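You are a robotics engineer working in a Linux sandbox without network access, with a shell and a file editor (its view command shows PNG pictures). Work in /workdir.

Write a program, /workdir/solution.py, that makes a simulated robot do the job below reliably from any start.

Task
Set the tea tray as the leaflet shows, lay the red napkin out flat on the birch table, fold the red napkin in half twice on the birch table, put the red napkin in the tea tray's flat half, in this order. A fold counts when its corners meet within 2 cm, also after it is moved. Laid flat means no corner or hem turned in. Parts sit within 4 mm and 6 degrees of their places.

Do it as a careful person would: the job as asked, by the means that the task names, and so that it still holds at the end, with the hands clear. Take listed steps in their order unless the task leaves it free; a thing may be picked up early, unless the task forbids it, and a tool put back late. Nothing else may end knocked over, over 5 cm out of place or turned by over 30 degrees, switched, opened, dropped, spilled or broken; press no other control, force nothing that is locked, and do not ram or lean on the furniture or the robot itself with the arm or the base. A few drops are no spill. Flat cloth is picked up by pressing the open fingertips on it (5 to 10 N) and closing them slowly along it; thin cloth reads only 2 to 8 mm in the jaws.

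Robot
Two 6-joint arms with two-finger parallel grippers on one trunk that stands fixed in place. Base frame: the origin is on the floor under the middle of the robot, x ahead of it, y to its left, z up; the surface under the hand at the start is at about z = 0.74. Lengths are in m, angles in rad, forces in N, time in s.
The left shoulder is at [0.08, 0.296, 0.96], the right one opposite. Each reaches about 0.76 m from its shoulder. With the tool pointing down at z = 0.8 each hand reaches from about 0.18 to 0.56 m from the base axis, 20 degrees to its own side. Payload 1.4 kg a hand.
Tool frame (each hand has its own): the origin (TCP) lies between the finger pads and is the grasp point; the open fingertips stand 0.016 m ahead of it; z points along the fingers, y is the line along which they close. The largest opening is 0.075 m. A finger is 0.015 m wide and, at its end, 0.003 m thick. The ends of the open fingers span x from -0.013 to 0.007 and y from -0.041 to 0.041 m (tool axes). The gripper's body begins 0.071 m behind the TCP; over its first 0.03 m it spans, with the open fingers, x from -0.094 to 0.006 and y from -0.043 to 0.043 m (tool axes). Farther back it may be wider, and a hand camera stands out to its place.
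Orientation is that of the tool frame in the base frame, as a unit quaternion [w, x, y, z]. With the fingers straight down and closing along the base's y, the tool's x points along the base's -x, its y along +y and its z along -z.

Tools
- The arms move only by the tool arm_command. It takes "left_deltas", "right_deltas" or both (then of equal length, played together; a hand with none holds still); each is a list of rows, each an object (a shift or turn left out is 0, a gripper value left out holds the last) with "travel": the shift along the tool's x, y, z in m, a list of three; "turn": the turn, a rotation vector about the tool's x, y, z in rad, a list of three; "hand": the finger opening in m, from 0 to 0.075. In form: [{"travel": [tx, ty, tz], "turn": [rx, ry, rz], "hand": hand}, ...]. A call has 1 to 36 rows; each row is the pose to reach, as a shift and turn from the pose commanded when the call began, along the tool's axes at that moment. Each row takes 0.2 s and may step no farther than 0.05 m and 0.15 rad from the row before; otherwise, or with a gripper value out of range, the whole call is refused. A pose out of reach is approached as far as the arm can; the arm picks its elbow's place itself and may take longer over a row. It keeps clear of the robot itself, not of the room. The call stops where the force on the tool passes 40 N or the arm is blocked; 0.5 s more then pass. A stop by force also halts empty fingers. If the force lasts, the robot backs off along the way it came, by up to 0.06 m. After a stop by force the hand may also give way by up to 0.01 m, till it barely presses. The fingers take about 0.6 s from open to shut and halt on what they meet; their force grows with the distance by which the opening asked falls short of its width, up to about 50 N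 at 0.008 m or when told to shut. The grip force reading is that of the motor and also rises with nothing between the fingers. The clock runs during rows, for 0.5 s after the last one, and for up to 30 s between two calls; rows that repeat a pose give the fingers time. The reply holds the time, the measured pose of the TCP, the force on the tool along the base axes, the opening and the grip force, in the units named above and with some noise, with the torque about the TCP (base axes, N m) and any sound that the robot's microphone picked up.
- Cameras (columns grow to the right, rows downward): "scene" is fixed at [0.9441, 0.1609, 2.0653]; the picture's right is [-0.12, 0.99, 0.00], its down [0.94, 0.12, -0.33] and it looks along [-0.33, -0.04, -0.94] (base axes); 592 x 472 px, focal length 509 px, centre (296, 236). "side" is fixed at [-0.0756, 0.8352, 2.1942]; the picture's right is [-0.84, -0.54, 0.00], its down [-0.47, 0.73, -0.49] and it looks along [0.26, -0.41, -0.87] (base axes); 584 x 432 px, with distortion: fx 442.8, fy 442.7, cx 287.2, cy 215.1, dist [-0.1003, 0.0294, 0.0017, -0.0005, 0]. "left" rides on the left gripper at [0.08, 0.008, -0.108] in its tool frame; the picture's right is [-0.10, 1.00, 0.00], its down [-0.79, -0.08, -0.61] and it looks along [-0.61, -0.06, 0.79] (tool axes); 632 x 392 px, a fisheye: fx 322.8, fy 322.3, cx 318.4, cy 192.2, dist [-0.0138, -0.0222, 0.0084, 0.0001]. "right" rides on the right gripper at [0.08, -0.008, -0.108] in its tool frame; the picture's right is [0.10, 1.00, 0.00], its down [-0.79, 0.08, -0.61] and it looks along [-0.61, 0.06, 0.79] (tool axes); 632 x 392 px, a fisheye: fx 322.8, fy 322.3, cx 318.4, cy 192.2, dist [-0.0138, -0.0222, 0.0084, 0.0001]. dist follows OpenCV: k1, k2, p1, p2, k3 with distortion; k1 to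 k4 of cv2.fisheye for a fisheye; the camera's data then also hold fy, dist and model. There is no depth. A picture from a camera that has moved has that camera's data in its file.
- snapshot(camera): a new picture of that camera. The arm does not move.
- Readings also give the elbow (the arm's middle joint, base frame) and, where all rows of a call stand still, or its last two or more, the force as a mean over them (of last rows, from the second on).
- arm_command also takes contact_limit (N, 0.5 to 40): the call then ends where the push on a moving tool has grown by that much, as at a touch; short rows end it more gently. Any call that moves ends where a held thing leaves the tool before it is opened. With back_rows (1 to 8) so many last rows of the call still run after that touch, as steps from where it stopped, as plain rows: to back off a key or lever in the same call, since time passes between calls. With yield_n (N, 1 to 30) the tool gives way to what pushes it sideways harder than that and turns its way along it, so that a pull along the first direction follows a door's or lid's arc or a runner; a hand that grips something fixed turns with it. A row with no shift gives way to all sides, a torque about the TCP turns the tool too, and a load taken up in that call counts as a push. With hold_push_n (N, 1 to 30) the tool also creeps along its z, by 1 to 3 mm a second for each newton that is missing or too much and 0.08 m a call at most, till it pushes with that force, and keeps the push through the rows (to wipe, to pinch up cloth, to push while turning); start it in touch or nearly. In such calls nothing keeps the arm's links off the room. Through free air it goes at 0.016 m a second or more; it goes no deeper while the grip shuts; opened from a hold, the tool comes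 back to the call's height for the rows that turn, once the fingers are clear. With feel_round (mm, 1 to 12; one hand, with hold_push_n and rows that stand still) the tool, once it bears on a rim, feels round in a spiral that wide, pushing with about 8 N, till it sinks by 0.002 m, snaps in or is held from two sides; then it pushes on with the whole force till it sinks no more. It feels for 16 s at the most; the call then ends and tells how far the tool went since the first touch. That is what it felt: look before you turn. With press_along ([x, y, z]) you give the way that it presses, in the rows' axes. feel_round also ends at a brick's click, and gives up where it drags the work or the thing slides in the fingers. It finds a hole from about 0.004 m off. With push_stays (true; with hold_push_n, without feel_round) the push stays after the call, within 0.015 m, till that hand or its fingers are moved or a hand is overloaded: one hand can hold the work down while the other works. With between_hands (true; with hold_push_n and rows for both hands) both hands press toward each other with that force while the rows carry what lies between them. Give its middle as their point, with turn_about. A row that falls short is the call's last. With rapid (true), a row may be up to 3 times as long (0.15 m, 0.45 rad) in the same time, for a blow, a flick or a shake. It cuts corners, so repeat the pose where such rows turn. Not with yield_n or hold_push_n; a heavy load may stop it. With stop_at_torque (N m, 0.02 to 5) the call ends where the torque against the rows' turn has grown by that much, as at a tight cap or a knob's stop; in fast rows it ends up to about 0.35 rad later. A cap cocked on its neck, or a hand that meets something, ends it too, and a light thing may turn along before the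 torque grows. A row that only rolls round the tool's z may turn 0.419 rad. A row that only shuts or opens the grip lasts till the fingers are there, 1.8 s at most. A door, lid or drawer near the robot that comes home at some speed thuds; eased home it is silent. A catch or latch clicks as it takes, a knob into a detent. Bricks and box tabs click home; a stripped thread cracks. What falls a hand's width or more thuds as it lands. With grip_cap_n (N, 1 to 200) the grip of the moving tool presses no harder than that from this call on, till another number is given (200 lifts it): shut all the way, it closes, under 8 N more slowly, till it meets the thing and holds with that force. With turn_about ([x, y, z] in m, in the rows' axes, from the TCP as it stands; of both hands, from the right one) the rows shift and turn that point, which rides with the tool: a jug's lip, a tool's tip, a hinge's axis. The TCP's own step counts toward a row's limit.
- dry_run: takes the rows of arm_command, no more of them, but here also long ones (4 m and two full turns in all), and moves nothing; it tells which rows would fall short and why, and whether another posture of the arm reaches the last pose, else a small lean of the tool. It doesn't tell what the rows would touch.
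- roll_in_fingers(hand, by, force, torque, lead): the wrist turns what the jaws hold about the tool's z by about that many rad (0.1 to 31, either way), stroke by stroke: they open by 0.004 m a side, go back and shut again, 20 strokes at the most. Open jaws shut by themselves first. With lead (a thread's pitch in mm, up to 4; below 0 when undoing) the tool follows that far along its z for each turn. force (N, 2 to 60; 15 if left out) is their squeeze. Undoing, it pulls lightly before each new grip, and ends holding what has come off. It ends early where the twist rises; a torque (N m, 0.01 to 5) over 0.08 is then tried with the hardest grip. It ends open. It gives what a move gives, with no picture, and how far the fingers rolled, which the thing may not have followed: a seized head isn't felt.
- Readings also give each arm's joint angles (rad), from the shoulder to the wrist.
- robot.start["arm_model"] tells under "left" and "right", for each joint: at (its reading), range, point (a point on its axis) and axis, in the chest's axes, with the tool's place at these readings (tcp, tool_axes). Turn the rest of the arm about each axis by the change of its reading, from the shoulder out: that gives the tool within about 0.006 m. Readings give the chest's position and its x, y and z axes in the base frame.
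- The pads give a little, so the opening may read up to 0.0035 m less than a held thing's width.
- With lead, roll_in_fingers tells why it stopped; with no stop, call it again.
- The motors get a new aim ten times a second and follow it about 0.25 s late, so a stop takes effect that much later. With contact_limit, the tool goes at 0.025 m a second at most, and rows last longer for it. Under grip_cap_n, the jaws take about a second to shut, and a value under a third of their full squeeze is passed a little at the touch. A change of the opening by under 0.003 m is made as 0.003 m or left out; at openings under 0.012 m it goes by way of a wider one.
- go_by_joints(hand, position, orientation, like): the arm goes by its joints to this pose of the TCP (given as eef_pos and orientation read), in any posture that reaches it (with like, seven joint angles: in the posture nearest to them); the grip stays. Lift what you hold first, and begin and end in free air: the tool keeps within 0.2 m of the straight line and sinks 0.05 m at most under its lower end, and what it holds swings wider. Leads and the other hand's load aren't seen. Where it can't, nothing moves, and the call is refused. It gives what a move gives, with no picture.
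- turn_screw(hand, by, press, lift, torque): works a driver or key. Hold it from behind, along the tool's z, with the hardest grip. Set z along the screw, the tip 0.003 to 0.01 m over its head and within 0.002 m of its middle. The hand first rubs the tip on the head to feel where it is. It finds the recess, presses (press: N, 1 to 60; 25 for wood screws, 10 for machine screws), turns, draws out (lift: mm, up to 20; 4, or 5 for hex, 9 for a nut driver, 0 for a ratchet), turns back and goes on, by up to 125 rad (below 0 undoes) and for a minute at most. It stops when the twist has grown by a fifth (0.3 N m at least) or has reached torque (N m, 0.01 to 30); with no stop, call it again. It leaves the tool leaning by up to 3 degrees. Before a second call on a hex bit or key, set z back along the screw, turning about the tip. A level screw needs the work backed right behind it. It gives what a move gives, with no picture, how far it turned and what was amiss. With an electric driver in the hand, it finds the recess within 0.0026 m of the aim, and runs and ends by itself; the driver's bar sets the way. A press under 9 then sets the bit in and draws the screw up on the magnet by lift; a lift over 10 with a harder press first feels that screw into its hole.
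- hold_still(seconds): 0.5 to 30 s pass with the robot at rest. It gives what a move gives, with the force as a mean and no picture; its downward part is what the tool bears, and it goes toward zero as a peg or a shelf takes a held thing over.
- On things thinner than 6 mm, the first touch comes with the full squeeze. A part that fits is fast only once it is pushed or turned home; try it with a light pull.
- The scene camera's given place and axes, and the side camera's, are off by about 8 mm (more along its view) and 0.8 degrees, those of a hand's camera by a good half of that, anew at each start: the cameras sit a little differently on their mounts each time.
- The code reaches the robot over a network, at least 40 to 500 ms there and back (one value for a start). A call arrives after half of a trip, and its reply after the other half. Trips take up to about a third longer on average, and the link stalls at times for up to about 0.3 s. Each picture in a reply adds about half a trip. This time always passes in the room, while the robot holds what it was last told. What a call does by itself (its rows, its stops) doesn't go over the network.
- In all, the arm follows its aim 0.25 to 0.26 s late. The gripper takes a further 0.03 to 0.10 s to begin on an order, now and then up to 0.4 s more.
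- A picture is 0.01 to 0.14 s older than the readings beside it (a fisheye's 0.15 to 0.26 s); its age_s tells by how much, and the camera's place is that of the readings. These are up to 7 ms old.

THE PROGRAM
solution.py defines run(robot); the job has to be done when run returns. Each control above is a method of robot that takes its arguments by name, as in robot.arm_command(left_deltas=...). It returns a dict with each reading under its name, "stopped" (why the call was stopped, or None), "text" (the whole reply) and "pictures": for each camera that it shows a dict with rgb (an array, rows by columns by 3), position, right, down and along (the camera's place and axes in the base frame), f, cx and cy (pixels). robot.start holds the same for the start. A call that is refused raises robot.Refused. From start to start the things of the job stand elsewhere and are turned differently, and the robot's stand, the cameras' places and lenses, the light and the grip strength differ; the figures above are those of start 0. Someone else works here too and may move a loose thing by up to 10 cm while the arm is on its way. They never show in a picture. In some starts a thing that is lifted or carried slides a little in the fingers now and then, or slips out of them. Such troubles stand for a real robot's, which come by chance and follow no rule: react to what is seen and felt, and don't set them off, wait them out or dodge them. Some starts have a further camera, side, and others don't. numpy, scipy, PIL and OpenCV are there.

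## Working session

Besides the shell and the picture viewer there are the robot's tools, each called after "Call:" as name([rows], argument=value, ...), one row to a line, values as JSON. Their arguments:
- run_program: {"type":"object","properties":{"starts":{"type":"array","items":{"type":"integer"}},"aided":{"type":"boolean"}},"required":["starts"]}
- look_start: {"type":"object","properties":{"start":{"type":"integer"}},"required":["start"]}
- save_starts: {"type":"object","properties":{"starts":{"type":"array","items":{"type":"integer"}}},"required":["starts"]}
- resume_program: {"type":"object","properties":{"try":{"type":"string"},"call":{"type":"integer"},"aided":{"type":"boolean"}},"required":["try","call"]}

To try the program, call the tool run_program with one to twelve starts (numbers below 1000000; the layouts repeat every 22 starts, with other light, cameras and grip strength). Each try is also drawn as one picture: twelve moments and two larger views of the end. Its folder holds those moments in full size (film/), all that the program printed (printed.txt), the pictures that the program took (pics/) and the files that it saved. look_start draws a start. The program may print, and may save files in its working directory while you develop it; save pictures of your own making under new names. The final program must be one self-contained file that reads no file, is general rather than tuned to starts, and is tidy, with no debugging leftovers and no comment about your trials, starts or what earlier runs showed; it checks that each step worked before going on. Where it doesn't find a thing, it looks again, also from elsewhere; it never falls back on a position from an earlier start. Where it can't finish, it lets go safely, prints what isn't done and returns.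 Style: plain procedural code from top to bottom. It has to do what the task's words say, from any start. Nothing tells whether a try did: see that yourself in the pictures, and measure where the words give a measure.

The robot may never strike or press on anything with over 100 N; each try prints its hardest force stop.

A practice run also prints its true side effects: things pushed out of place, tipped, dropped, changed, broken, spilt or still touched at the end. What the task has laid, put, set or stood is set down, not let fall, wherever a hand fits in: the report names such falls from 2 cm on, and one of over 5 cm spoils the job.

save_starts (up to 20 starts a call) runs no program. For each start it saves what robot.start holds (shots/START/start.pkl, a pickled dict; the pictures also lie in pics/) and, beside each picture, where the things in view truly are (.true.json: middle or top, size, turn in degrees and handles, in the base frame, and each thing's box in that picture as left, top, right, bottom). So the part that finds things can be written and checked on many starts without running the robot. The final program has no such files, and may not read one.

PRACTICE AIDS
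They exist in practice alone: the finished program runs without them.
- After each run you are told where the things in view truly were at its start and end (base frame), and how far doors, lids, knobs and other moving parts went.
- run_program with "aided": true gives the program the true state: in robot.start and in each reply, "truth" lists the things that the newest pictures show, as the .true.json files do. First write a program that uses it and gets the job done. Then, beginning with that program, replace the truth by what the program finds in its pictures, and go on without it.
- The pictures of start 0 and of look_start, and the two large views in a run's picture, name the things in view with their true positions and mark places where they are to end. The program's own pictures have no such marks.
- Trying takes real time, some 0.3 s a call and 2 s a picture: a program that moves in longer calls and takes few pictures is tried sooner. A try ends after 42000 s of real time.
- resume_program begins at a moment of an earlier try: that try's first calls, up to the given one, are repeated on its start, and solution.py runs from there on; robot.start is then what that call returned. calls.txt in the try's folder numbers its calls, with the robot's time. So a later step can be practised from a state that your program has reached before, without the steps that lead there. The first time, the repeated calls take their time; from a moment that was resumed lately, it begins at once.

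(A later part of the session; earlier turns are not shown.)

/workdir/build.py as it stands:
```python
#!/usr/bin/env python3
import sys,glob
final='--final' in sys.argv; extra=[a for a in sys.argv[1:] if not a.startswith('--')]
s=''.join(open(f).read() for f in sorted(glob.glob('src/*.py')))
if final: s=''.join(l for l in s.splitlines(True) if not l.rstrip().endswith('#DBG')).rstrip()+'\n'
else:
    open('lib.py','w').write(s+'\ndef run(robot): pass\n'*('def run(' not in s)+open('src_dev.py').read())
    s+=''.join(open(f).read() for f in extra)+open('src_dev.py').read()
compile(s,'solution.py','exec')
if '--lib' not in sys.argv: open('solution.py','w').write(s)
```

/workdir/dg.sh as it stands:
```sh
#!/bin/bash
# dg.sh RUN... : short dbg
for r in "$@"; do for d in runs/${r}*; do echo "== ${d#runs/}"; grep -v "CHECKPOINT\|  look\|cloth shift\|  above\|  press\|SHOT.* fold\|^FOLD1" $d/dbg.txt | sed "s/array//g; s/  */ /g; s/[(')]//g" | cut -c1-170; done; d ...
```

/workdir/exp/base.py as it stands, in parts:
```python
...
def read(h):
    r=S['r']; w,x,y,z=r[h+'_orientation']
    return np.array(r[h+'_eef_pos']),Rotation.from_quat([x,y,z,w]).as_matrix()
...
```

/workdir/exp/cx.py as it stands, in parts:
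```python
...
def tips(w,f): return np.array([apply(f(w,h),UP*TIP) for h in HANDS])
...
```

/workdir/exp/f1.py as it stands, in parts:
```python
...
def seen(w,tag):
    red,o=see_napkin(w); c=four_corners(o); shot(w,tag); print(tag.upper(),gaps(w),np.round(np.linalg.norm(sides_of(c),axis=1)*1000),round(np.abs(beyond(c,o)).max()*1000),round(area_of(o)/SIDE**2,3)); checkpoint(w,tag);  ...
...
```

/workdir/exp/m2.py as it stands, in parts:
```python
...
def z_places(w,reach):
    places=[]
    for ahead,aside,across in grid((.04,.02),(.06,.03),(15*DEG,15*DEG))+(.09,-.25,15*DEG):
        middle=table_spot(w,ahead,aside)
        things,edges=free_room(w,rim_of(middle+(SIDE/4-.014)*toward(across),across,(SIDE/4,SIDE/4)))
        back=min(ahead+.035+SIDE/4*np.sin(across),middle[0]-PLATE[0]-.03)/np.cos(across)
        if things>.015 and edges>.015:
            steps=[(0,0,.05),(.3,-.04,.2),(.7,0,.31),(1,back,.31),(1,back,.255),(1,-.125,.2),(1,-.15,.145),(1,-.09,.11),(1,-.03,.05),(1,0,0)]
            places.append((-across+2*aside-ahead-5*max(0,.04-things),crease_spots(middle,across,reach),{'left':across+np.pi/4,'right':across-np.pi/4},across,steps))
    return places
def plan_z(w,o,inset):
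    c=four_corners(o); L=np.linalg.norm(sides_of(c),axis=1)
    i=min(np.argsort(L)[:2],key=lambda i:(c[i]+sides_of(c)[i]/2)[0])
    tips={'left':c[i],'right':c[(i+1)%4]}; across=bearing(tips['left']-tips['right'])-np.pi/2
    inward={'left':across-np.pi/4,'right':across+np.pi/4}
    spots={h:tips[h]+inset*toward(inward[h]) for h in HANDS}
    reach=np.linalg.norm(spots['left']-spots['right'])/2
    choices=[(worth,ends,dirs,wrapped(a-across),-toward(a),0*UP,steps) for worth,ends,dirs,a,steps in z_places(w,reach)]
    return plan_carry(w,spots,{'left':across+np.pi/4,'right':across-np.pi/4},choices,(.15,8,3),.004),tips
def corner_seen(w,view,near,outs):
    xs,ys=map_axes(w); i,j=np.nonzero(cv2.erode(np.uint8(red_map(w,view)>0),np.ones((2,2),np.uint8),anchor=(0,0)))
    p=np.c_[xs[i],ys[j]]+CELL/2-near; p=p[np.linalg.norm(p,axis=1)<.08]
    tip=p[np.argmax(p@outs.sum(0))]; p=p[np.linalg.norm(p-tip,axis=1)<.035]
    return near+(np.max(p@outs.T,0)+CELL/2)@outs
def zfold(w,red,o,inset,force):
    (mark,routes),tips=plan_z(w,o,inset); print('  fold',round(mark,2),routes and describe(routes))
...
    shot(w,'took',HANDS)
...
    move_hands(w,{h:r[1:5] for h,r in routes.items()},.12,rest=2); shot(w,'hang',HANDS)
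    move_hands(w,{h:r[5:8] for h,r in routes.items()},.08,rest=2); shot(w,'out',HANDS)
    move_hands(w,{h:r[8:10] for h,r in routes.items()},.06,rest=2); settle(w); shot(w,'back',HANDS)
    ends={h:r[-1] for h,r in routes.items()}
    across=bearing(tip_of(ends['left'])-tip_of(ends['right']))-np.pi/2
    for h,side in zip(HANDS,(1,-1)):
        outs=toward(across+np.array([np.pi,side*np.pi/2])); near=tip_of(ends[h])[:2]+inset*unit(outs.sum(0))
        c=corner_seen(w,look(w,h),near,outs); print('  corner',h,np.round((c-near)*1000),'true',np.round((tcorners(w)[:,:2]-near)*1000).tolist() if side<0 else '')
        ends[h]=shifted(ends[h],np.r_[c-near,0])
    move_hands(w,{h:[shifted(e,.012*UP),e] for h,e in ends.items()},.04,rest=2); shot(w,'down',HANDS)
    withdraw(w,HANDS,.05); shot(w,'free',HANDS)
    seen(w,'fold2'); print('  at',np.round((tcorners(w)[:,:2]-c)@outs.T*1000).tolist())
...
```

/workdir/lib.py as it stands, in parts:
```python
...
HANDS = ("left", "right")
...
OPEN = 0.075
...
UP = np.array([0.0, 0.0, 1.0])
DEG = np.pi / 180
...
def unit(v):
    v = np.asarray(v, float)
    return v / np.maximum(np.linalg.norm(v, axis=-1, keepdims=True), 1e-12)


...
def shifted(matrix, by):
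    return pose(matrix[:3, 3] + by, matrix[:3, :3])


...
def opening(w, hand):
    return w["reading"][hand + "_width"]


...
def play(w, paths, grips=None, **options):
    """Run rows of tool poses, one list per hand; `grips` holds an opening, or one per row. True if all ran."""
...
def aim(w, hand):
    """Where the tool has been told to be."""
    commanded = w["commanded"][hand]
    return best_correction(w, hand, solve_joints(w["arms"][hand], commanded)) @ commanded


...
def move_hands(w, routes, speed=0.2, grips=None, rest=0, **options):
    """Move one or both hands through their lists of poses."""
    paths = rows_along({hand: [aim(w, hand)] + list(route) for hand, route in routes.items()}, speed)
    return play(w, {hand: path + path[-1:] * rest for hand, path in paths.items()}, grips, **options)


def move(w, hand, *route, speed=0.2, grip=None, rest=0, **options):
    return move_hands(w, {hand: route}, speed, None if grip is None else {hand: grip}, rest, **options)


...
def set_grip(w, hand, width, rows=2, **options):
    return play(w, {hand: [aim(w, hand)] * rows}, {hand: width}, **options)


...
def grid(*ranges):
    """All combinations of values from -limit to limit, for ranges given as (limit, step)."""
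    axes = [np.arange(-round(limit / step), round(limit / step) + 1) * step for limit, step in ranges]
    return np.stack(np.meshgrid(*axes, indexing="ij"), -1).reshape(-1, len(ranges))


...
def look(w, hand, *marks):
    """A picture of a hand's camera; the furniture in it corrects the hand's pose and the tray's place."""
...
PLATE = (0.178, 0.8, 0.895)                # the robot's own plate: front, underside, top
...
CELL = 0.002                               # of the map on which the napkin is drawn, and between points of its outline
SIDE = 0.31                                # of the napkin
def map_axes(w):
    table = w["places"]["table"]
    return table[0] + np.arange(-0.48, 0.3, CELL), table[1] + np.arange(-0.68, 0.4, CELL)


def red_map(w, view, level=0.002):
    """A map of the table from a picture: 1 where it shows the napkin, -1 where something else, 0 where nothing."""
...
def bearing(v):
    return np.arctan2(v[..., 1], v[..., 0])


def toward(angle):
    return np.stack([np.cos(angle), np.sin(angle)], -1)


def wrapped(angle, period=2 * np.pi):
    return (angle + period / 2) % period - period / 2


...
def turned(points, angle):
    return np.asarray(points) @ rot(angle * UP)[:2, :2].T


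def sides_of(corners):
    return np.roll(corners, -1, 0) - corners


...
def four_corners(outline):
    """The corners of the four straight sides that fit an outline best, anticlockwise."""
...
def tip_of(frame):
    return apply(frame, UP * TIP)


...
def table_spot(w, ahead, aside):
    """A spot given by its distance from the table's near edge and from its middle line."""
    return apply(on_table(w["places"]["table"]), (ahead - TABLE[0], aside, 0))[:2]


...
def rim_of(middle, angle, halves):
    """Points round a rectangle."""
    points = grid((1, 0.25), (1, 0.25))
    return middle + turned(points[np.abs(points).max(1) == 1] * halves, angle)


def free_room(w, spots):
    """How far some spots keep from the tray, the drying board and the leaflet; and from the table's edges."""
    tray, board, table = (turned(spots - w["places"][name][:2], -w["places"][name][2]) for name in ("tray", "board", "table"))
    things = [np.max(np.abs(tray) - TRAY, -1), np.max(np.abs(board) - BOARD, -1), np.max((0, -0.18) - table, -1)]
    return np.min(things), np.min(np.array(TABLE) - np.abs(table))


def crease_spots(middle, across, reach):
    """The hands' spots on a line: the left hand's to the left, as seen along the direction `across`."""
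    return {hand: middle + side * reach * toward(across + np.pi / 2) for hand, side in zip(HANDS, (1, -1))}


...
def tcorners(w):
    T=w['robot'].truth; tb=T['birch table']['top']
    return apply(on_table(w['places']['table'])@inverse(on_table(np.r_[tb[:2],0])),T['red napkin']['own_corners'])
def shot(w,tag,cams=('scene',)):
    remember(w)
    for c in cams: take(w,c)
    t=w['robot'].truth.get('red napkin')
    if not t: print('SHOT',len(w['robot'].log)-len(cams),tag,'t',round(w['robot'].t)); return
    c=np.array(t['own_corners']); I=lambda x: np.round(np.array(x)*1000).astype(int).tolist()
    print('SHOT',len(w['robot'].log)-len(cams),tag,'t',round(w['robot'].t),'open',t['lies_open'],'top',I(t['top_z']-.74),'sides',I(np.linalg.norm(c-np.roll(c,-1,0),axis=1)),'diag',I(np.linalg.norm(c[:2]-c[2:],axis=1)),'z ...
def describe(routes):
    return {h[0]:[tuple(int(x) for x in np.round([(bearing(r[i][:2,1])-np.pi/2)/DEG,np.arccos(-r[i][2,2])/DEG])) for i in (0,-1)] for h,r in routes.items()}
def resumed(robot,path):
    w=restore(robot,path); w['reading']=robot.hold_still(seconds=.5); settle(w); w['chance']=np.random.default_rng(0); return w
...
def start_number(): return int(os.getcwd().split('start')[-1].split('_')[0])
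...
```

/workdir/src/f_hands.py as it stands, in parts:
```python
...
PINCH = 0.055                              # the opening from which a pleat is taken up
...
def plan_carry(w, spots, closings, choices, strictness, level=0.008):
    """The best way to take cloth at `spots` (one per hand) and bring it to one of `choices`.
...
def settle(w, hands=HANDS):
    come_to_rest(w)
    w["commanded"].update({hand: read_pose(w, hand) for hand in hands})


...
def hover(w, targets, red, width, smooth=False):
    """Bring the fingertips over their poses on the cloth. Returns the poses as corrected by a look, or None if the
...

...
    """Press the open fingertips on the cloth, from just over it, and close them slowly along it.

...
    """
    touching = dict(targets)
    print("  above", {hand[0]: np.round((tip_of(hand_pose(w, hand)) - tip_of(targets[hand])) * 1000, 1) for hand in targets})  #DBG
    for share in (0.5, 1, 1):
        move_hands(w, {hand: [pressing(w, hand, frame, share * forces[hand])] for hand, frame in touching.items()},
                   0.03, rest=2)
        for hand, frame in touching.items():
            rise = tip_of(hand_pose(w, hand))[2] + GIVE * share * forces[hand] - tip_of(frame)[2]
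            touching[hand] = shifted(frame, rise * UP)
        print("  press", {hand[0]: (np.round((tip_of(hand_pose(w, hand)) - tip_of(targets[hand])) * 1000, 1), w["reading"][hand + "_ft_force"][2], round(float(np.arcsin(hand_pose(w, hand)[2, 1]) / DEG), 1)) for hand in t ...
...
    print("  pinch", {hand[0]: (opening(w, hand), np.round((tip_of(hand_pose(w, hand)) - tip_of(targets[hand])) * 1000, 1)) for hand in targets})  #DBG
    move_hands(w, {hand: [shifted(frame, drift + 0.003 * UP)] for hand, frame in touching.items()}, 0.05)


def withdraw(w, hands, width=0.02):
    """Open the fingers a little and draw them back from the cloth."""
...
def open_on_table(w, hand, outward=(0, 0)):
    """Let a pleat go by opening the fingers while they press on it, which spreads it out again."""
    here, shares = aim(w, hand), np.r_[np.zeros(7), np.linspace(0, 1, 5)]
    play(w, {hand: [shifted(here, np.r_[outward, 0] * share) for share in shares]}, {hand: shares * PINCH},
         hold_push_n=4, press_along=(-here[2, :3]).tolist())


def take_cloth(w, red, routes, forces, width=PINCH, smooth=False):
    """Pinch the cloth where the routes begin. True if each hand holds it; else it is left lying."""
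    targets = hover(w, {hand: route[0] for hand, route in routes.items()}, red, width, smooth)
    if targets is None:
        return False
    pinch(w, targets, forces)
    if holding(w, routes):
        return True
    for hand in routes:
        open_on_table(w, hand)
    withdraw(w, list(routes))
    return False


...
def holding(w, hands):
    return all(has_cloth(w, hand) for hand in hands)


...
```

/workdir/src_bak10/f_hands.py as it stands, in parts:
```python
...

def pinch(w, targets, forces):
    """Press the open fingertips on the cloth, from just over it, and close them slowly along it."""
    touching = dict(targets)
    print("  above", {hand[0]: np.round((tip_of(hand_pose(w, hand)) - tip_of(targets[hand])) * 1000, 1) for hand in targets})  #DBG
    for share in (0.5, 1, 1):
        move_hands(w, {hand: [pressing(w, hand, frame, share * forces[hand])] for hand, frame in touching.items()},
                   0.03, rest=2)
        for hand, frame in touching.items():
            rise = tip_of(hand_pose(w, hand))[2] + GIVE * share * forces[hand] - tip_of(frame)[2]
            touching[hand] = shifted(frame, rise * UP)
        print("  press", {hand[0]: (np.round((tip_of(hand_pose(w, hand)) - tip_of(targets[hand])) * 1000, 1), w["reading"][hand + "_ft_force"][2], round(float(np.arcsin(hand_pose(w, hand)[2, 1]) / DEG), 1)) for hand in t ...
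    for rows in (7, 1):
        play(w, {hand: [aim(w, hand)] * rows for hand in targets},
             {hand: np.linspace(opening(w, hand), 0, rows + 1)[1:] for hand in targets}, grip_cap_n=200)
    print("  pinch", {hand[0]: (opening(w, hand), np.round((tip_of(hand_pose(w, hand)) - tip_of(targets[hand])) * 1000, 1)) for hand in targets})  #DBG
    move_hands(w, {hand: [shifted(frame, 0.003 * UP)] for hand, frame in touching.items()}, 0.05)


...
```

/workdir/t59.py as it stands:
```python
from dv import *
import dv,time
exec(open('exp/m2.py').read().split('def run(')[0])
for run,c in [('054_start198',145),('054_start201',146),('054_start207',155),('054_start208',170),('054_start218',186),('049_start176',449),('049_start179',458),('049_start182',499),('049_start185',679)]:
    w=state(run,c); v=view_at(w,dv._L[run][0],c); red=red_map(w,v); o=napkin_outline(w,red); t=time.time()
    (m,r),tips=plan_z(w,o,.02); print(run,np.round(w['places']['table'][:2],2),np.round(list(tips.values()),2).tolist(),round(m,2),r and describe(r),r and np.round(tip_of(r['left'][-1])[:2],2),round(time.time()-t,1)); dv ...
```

View /workdir/v/a.png

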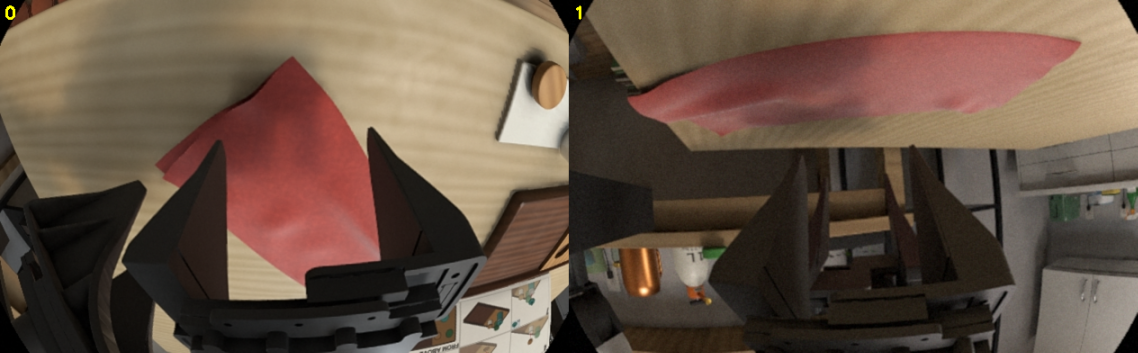

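```bash
cd /workdir && python3 - <<'E'
s=open('src/f_hands.py').read()
s=s.replace('''def pinch(w, targets, forces):
    """Press the open fingertips on the cloth, from just over it, and close them slowly along it."""''','''def pinch(w, targets, forces, drift=0 * UP):
    """Press the open fingertips on the cloth, from just over it, and close them slowly along it.

    The hands move by `drift` as they close.
    """''')
old=s[s.index("    pressed, wide = "):s.index('    print("  pinch", ')]
new='''    pressed, wide = {hand: aim(w, hand) for hand in targets}, opening(w, list(targets)[0])
    for share in np.r_[np.linspace(0, 1, 8)[1:], 1]:
        play(w, {hand: [shifted(frame, share * drift)] for hand, frame in pressed.items()},
             {hand: (1 - share) * wide for hand in targets}, grip_cap_n=200)
'''
s=s.replace(old,new).replace("[shifted(frame, 0.003 * UP)] for hand, frame in touching","[shifted(frame, drift + 0.003 * UP)] for hand, frame in touching")
open('src/f_hands.py','w').write(s)
s=open('exp/m2.py').read()
s=s.replace('''    if not take_cloth(w,red,routes,{h:force for h in HANDS},OPEN,True): print('NOT TAKEN'); return
    shot(w,'took',HANDS)
''','''    T=hover(w,{h:r[0] for h,r in routes.items()},red,OPEN,True); shot(w,'over',HANDS)
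    pinch(w,{'right':T['right']},{'right':force}); shot(w,'one',HANDS)
    y=T['left'][:3,1]; y=y*np.sign(y@(T['right']-T['left'])[:3,3])
    move(w,'left',shifted(aim(w,'left'),-.02*y),grip=.06,speed=.04,rest=2)
    pinch(w,{'left':shifted(T['left'],-.02*y)},{'left':force},.028*y)
    shot(w,'took',HANDS)
    if not holding(w,HANDS): print('NOT TAKEN'); return
''')
open('exp/m2.py','w').write(s)
E
./build.py exp/f1.py exp/m2.py
```

```text
(no output)
```

Call:
resume_program(try="054_start208", call=170, aided=true)

```text
start 208: the program ran to its end; ended at 373 s after 49 calls; force stops 0; side effects: desk napkin is still touched; picture: runs/065_start208/film.png
truly, at the start (base frame, m): wooden tea tray middle [0.51, 0.38, 0.751], turned -90.0 degrees; tea cup middle [0.261, 0.623, 0.781], turned 161.0 degrees; mint tea tin middle [0.265, 0.33, 0.776], turned 120.0 degrees; sugar pot middle [0.368, 0.233, 0.767], turned -83.0 degrees; tea infuser middle [0.371, 0.626, 0.772], turned -72.0 degrees; cup lid middle [0.267, 0.42, 0.761], turned 122.0 degrees; sugar pot lid middle [0.294, 0.174, 0.757], turned -114.0 degrees; red napkin middle [0.37, -0.21, 0.757], its own corners [[0.397, -0.118, 0.757], [0.402, -0.218, 0.741], [0.412, -0.364, 0.741], [0.248, -0.178, 0.741]], 37% lying open; birch table top [0.63, 0.22, 0.74], turned -90.0 degrees; tea tray's flat half top [0.51, 0.304, 0.745], turned -90.0 degrees; drying board middle [0.315, 0.39, 0.744], turned -90.0 degrees
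truly, at the end (base frame, m): wooden tea tray middle [0.51, 0.38, 0.751], turned -90.0 degrees; tea cup middle [0.261, 0.623, 0.781], turned 161.0 degrees; mint tea tin middle [0.265, 0.33, 0.776], turned 120.0 degrees; sugar pot middle [0.368, 0.233, 0.767], turned -83.0 degrees; tea infuser middle [0.371, 0.626, 0.772], turned -72.0 degrees; cup lid middle [0.267, 0.42, 0.761], turned 122.0 degrees; sugar pot lid middle [0.294, 0.174, 0.757], turned -114.0 degrees; red napkin middle [0.446, -0.142, 0.742], its own corners [[0.616, -0.122, 0.741], [0.362, -0.273, 0.746], [0.361, -0.279, 0.746], [0.614, -0.127, 0.741]], 49% lying open; birch table top [0.63, 0.22, 0.74], turned -90.0 degrees; tea tray's flat half top [0.51, 0.304, 0.745], turned -90.0 degrees; moisture meter middle [0.25, -0.567, 0.91], turned 90.0 degrees; seedling tray middle [0.52, -0.61, 0.934], turned 90.0 degrees
```

```bash
cd /workdir; ./dg.sh 065;  python3 t55.py 065 over,one,took,hang,back,down,free,fold2 4 .9
```

```text
== 065_start208
 fold 0.31 {l: [47, 20, 15, 20], r: [77, 20, 45, 20]}
SHOT 19 over t 338 open 0.53 top 5 sides [309, 8, 310, 7] diag [316, 303] z [1, 2, 1, 1] w [749, 749]
 !! 26 346.2 [stopped in row 1 right hand: the held thing left the tool; the commanded pose is now the measured one]
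 pinch {r: 0.0027, [ 1.8, 0.5, -1.9]}
SHOT 33 one t 357 open 0.49 top 21 sides [297, 6, 296, 6] diag [301, 292] z [1, 6, 5, 1] w [749, 27]
 pinch {l: 0.0, [ 18. , -18.4, -3.1]}
SHOT 48 took t 372 open 0.49 top 23 sides [296, 6, 295, 5] diag [299, 291] z [1, 6, 6, 1] w [0, 27]
NOT TAKEN
```

View /workdir/v/a.png

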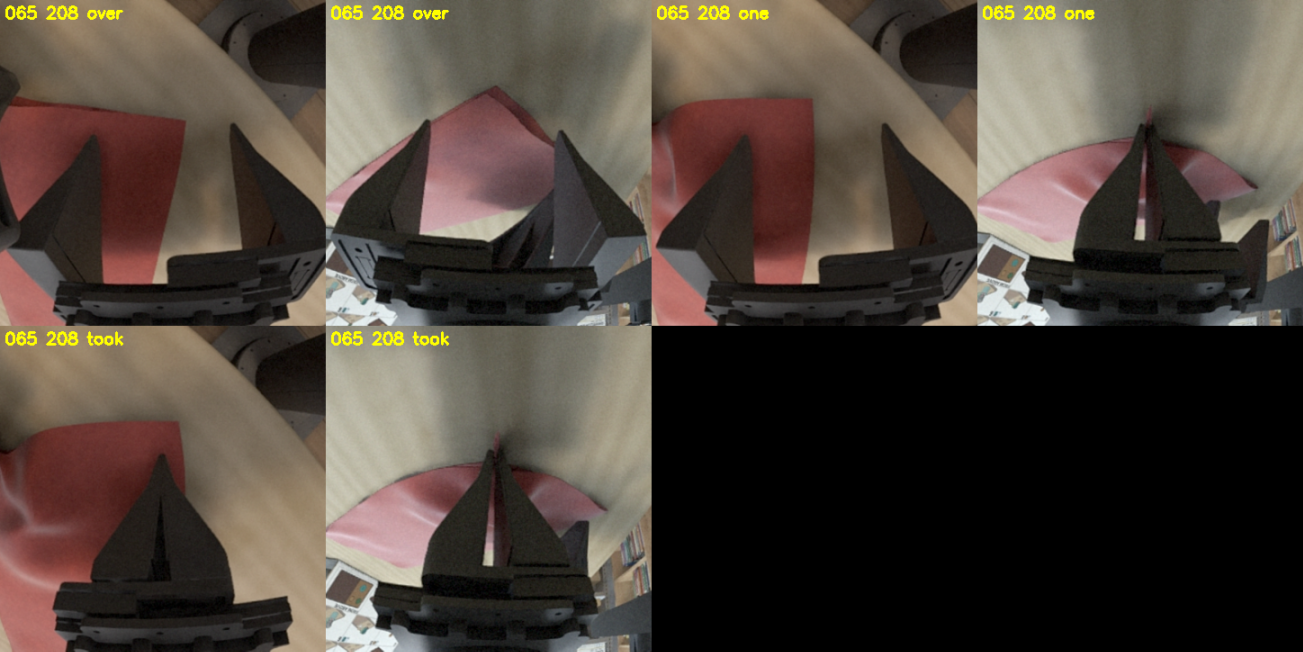

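```bash
cd /workdir && python3 - <<'E'
s=open('exp/m2.py').read()
s=s.replace("spots={h:tips[h]+inset*toward(inward[h]) for h in HANDS}","spots={h:tips[h]+turned(INS[h],across) for h in HANDS}")
s=s.replace("STATE=","INS={'left':(.015,-.028),'right':(.015,.015)}\nSTATE=",1)
s=s.replace("{'left':across+np.pi/4,'right':across-np.pi/4}","{'left':across+np.pi/2,'right':across-np.pi/4}").replace("(.15,8,3)","(3,8,3)")
old=s[s.index("    y=T['left']"):s.index("    shot(w,'took'")]
new='''    a=bearing(tips['left']-tips['right'])-np.pi/2
    c=corner_seen(w,look(w,'left'),tips['left'],toward(a+np.array([np.pi,np.pi/2]))); print('  B moved',np.round((c-tips['left'])*1000))
    y=T['left'][:3,1]; y=y*np.sign(y@(T['right']-T['left'])[:3,3]); by=np.r_[c-tips['left'],0]-.025*y
    move(w,'left',shifted(aim(w,'left'),by),grip=.05,speed=.04,rest=2)
    pinch(w,{'left':shifted(T['left'],by)},{'left':force},.025*y)
'''
s=s.replace(old,new).replace("near=tip_of(ends[h])[:2]+inset*unit(outs.sum(0))","near=tip_of(ends[h])[:2]-turned(INS[h],across)")
s=s.replace("; shot(w,'over',HANDS)","").replace("; shot(w,'one',HANDS)","")
open('exp/m2.py','w').write(s)
E
./build.py exp/f1.py exp/m2.py; python3 t59.py | cut -c1-200
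```

```text
054_start198 [0.63 0.17] [[0.3, -0.09], [0.39, -0.22]] 0.17 {'l': [(36, 20), (0, 20)], 'r': [(81, 30), (45, 30)]} [0.32 0.04] 0.3
054_start201 [0.63 0.11] [[0.24, -0.15], [0.28, -0.29]] -0.27 {'l': [(29, 20), (15, 20)], 'r': [(59, 30), (45, 30)]} [ 0.32 -0.02] 0.4
054_start207 [0.64 0.17] [[0.23, -0.18], [0.29, -0.32]] -0.01 {'l': [(38, 20), (15, 20)], 'r': [(68, 40), (45, 40)]} [0.32 0.03] 0.4
054_start208 [0.64 0.21] [[0.29, -0.15], [0.37, -0.28]] 0.03 {'l': [(47, 10), (15, 10)], 'r': [(77, 30), (45, 30)]} [0.33 0.08] 0.4
054_start218 [0.67 0.12] [[0.25, -0.15], [0.34, -0.26]] 0.11 {'l': [(39, 20), (0, 20)], 'r': [(84, 40), (45, 40)]} [ 0.34 -0.02] 0.4
049_start176 [0.63 0.16] [[0.31, -0.11], [0.4, -0.23]] 0.1 {'l': [(38, 20), (0, 20)], 'r': [(83, 30), (45, 30)]} [0.32 0.03] 0.4
049_start179 [0.64 0.12] [[0.25, -0.14], [0.27, -0.28]] -0.5 {'l': [(26, 20), (15, 20)], 'r': [(56, 20), (45, 20)]} [ 0.3  -0.02] 0.4
049_start182 [0.73 0.17] [[0.32, -0.09], [0.4, -0.23]] 0.15 {'l': [(45, 10), (15, 10)], 'r': [(75, 30), (45, 30)]} [0.37 0.03] 0.4
049_start185 [0.64 0.17] [[0.26, -0.21], [0.33, -0.34]] -inf None None 0.0
```

Call:
resume_program(try="054_start208", call=170, aided=true)

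```text
start 208: the program ran to its end; ended at 373 s after 45 calls; force stops 0; side effects: desk napkin is still touched; picture: runs/066_start208/film.png
truly, at the start (base frame, m): wooden tea tray middle [0.51, 0.38, 0.751], turned -90.0 degrees; tea cup middle [0.261, 0.623, 0.781], turned 161.0 degrees; mint tea tin middle [0.265, 0.33, 0.776], turned 120.0 degrees; sugar pot middle [0.368, 0.233, 0.767], turned -83.0 degrees; tea infuser middle [0.371, 0.626, 0.772], turned -72.0 degrees; cup lid middle [0.267, 0.42, 0.761], turned 122.0 degrees; sugar pot lid middle [0.294, 0.174, 0.757], turned -114.0 degrees; red napkin middle [0.37, -0.21, 0.757], its own corners [[0.397, -0.118, 0.757], [0.402, -0.218, 0.741], [0.412, -0.364, 0.741], [0.248, -0.178, 0.741]], 37% lying open; birch table top [0.63, 0.22, 0.74], turned -90.0 degrees; tea tray's flat half top [0.51, 0.304, 0.745], turned -90.0 degrees; drying board middle [0.315, 0.39, 0.744], turned -90.0 degrees
truly, at the end (base frame, m): wooden tea tray middle [0.51, 0.38, 0.751], turned -90.0 degrees; tea cup middle [0.261, 0.623, 0.781], turned 161.0 degrees; mint tea tin middle [0.265, 0.33, 0.776], turned 120.0 degrees; sugar pot middle [0.368, 0.233, 0.767], turned -83.0 degrees; tea infuser middle [0.371, 0.626, 0.772], turned -72.0 degrees; cup lid middle [0.267, 0.42, 0.761], turned 122.0 degrees; sugar pot lid middle [0.294, 0.174, 0.757], turned -114.0 degrees; red napkin middle [0.452, -0.139, 0.742], its own corners [[0.622, -0.121, 0.741], [0.363, -0.27, 0.746], [0.361, -0.274, 0.747], [0.618, -0.127, 0.741]], 49% lying open; birch table top [0.63, 0.22, 0.74], turned -90.0 degrees; tea tray's flat half top [0.51, 0.304, 0.745], turned -90.0 degrees; moisture meter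 middle [0.25, -0.567, 0.91], turned 90.0 degrees; seedling tray middle [0.52, -0.61, 0.934], turned 90.0 degrees
```

```bash
cd /workdir; ./dg.sh 066;  python3 t55.py 066 took,hang,out,back,down,free,fold2 5 .8
```

```text
== 066_start208
 fold 0.04 {l: [47, 10, 15, 10], r: [77, 30, 45, 30]}
 pinch {r: 0.0023, [ 1.8, -0.4, -1.7]}
 B moved [ -4. -13.]
 pinch {l: 0.0, [ 13. , -18.4, -2.4]}
SHOT 44 took t 373 open 0.49 top 17 sides [299, 5, 296, 7] diag [303, 292] z [1, 6, 7, 1] w [0, 23]
NOT TAKEN
```

View /workdir/v/a.png

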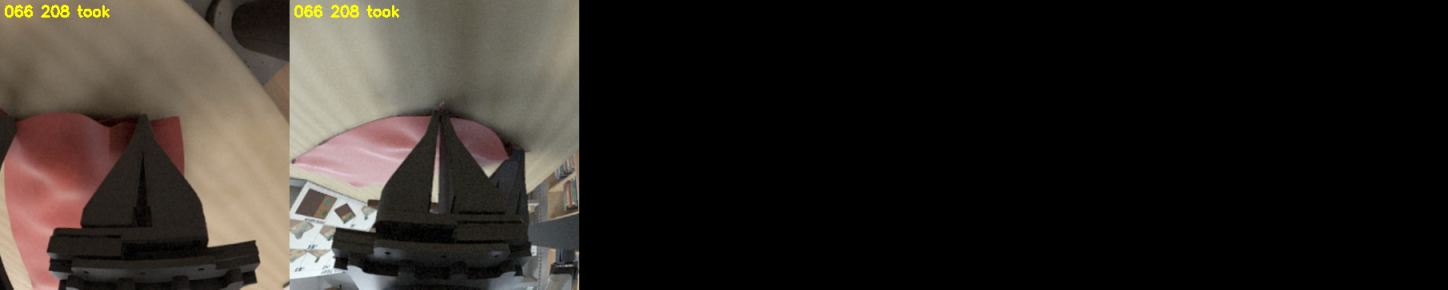

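```bash
cd /workdir && python3 - <<'E'
s=open('src/f_hands.py').read()
s=s.replace('''def pinch(w, targets, forces, drift=0 * UP):''','''def pinch(w, targets, forces, drifts):''')
s=s.replace("The hands move by `drift` as they close.","The hands move by `drifts` as they close.").replace("share * drift)","share * drifts[hand])").replace("drift + 0.003","drifts[hand] + 0.003")
s=s.replace("def take_cloth(w, red, routes, forces, width=PINCH, smooth=False):","def take_cloth(w, red, routes, forces, width=PINCH, smooth=False, give=0):")
s=s.replace('''    targets = hover(w, {hand: route[0] for hand, route in routes.items()}, red, width, smooth)
    if targets is None:
        return False
    pinch(w, targets, forces)
''','''    middle = np.mean([tip_of(route[0]) for route in routes.values()], 0)
    drifts = {hand: give * unit(middle - tip_of(route[0])) for hand, route in routes.items()}
    targets = hover(w, {hand: shifted(route[0], -drifts[hand]) for hand, route in routes.items()}, red, width, smooth)
    if targets is None:
        return False
    pinch(w, targets, forces, drifts)
''')
open('src/f_hands.py','w').write(s)
s=open('exp/m2.py').read()
s=s.replace("INS={'left':(.015,-.028),'right':(.015,.015)}","INS={'left':(.013,-.022),'right':(.015,.024)}")
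s=s.replace("{'left':across+np.pi/2,'right':across-np.pi/4}","{'left':across+np.pi/4,'right':across-np.pi/4}").replace("(3,8,3)","(5,8,3)")
old=s[s.index("    T=hover("):s.index("    shot(w,'took'")]
s=s.replace(old,"    take_cloth(w,red,routes,{h:force for h in HANDS},OPEN,True,.009)\n")
s=s.replace("near=tip_of(ends[h])[:2]-turned(INS[h],across)","near=tip_of(ends[h])[:2]-turned(INS[h],across)")
open('exp/m2.py','w').write(s)
E
./build.py exp/f1.py exp/m2.py; python3 t59.py | cut -c1-200
```

```text
054_start198 [0.63 0.17] [[0.3, -0.09], [0.39, -0.22]] -0.54 {'l': [(-9, 0), (-45, 0)], 'r': [(81, 48), (60, 48)]} [0.3  0.03] 0.5
054_start201 [0.63 0.11] [[0.24, -0.15], [0.28, -0.29]] -inf None None 0.0
054_start207 [0.64 0.17] [[0.23, -0.18], [0.29, -0.32]] -inf None None 0.0
054_start208 [0.64 0.21] [[0.29, -0.15], [0.37, -0.28]] -8.77 {'l': [(-178, 10), (-75, 20)], 'r': [(77, 30), (60, 48)]} [0.31 0.07] 2.3
054_start218 [0.67 0.12] [[0.25, -0.15], [0.34, -0.26]] -inf None None 1.0
049_start176 [0.63 0.16] [[0.31, -0.11], [0.4, -0.23]] -0.47 {'l': [(-7, 20), (-45, 20)], 'r': [(83, 48), (45, 48)]} [0.35 0.02] 0.5
049_start179 [0.64 0.12] [[0.25, -0.14], [0.27, -0.28]] -inf None None 0.0
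049_start182 [0.73 0.17] [[0.32, -0.09], [0.4, -0.23]] -0.28 {'l': [(-15, 20), (-45, 20)], 'r': [(75, 48), (45, 48)]} [0.38 0.03] 0.4
049_start185 [0.64 0.17] [[0.26, -0.21], [0.33, -0.34]] -inf None None 0.0
```

```bash
cd /workdir && cat > exp/m2.py <<'E'
STATE={207:'054_start207',208:'054_start208',198:'054_start198',218:'054_start218',201:'054_start201'}
INS={'left':np.array((.054,-.011)),'right':np.array((.024,.024))}
DRIFT={'left':np.array((.024,0)),'right':np.array((.009,.009))}
def z_spots(middle,across):
    return {h:p+turned(INS[h],across) for h,p in crease_spots(middle,across,SIDE/4).items()}
def z_dirs(across): return {'left':across,'right':across-np.pi/4}
def z_places(w):
    places=[]
    for ahead,aside,across in grid((.04,.02),(.06,.03),(15*DEG,15*DEG))+(.08,-.25,15*DEG):
        middle=table_spot(w,ahead,aside)
        things,edges=free_room(w,rim_of(middle+SIDE/4*toward(across),across,(SIDE/4,SIDE/4)))
        back=min(ahead+.06+SIDE/4*np.sin(across),middle[0]-PLATE[0]-.01)/np.cos(across)
        if things>.015 and edges>.025:
            steps=[(0,0,.05),(.3,-.04,.2),(.7,0,.305),(1,back,.305),(1,back,.25),(1,-.115,.195),(1,-.14,.14),(1,-.085,.105),(1,-.03,.05),(1,0,0)]
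            places.append((-across+2*aside-ahead-5*max(0,.04-things),z_spots(middle,across),z_dirs(across),across,steps))
    return places
def plan_z(w,o):
    c=four_corners(o); L=np.linalg.norm(sides_of(c),axis=1)
    i=min(np.argsort(L)[:2],key=lambda i:(c[i]+sides_of(c)[i]/2)[0])
    tips={'left':c[i],'right':c[(i+1)%4]}; across=bearing(tips['left']-tips['right'])-np.pi/2
    spots={h:tips[h]+turned(INS[h],across) for h in HANDS}
    choices=[(worth,ends,dirs,wrapped(a-across),-toward(a),0*UP,steps) for worth,ends,dirs,a,steps in z_places(w)]
    return plan_carry(w,spots,z_dirs(across),choices,(8,8,3),.004),across
def corner_seen(w,view,near,outs):
    xs,ys=map_axes(w); i,j=np.nonzero(cv2.erode(np.uint8(red_map(w,view)>0),np.ones((2,2),np.uint8),anchor=(0,0)))
    p=np.c_[xs[i],ys[j]]+CELL/2-near; p=p[np.linalg.norm(p,axis=1)<.08]
    tip=p[np.argmax(p@outs.sum(0))]; p=p[np.linalg.norm(p-tip,axis=1)<.035]
    return near+(np.max(p@outs.T,0)+CELL/2)@outs
def zfold(w,red,o):
    (mark,routes),a=plan_z(w,o); print('  fold',round(mark,2),routes and describe(routes))
    D={h:np.r_[turned(DRIFT[h],a),0] for h in HANDS}
    T=hover(w,{h:shifted(r[0],-D[h]) for h,r in routes.items()},red,OPEN,True)
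    set_grip(w,'left',.048)
    pinch(w,T,{'left':9,'right':5},D)
    shot(w,'took',HANDS)
    if not holding(w,HANDS): print('NOT TAKEN'); return
    ends={h:r[-1] for h,r in routes.items()}
    across=bearing(tip_of(ends['left'])-tip_of(ends['right']))-bearing(INS['left']-INS['right']+(0,SIDE/2))
    for k in range(2,9):
        d=toward(a+[0,0,.3,.7,1,1,1,1,1][k]*wrapped(across-a))
        routes['left'][k]=shifted(routes['left'][k],-.028*np.r_[d,1]*(.6 if k==8 else 1))
    move_hands(w,{h:r[1:5] for h,r in routes.items()},.12,rest=2); shot(w,'hang',HANDS)
    move_hands(w,{h:r[5:8] for h,r in routes.items()},.08,rest=2); shot(w,'out',HANDS)
    move_hands(w,{h:r[8:10] for h,r in routes.items()},.06,rest=2); settle(w); shot(w,'back',HANDS)
    for h,side in zip(HANDS,(1,-1)):
        outs=toward(across+np.array([np.pi,side*np.pi/2])); near=tip_of(ends[h])[:2]-turned(INS[h],across)
        c=corner_seen(w,look(w,h),near,outs); print('  corner',h,np.round((c-near)*1000),'true',np.round((tcorners(w)[:,:2]-near)*1000).tolist() if side<0 else '')
        ends[h]=shifted(ends[h],np.r_[c-near,0])
    move_hands(w,{h:[shifted(e,.012*UP),e] for h,e in ends.items()},.04,rest=2); shot(w,'down',HANDS)
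    print('  at',np.round((tcorners(w)[:,:2]-c)@outs.T*1000).tolist())
    settle(w,['left']); open_on_table(w,'left',-(PINCH/2+.003)*toward(across))
    withdraw(w,HANDS,.06); shot(w,'free',HANDS)
    seen(w,'fold2'); print('  at',np.round((tcorners(w)[:,:2]-c)@outs.T*1000).tolist())
def run(robot):
    w=resumed(robot,'/workdir/runs/%s/w_fold1.pkl'%STATE[start_number()])
    red,o=seen(w,'fold1')
    zfold(w,red,o)
E
python3 - <<'E'
s=open('/workdir/src/f_hands.py').read()
s=s.replace("{hand: aim(w, hand) for hand in targets}, opening(w, list(targets)[0])","{hand: aim(w, hand) for hand in targets}, {hand: opening(w, hand) for hand in targets}").replace("(1 - share) * wide for","(1 - share) * wide[hand] for")
open('/workdir/src/f_hands.py','w').write(s)
s=open('/workdir/t59.py').read()
s=s.replace("tips=plan_z(w,o,.02)","tips=plan_z(w,o)").replace("np.round(list(tips.values()),2).tolist(),","")
open('/workdir/t59.py','w').write(s)
E
./build.py exp/f1.py exp/m2.py; python3 t59.py | cut -c1-200
```

```text
054_start198 [0.63 0.17] -0.0 {'l': [(-54, 30), (-90, 30)], 'r': [(81, 40), (45, 40)]} [0.37 0.01] 0.4
054_start201 [0.63 0.11] 0.0 {'l': [(-76, 40), (-90, 40)], 'r': [(59, 30), (45, 30)]} [ 0.39 -0.01] 0.3
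054_start207 [0.64 0.17] 0.05 {'l': [(-67, 40), (-90, 40)], 'r': [(68, 30), (45, 30)]} [0.35 0.04] 0.3
054_start208 [0.64 0.21] 0.03 {'l': [(-58, 30), (-90, 30)], 'r': [(77, 40), (45, 40)]} [0.38 0.09] 0.4
054_start218 [0.67 0.12] -0.21 {'l': [(-66, 30), (-105, 30)], 'r': [(84, 40), (45, 40)]} [ 0.36 -0.01] 0.3
049_start176 [0.63 0.16] 0.02 {'l': [(-52, 30), (-90, 30)], 'r': [(83, 40), (45, 40)]} [0.37 0.04] 0.4
049_start179 [0.64 0.12] -0.21 {'l': [(-79, 40), (-90, 40)], 'r': [(71, 30), (60, 30)]} [ 0.33 -0.01] 0.3
049_start182 [0.73 0.17] 0.14 {'l': [(-60, 40), (-90, 40)], 'r': [(75, 20), (45, 30)]} [0.42 0.04] 0.2
049_start185 [0.64 0.17] 0.04 {'l': [(-62, 40), (-90, 40)], 'r': [(73, 30), (45, 30)]} [0.36 0.04] 0.4
```

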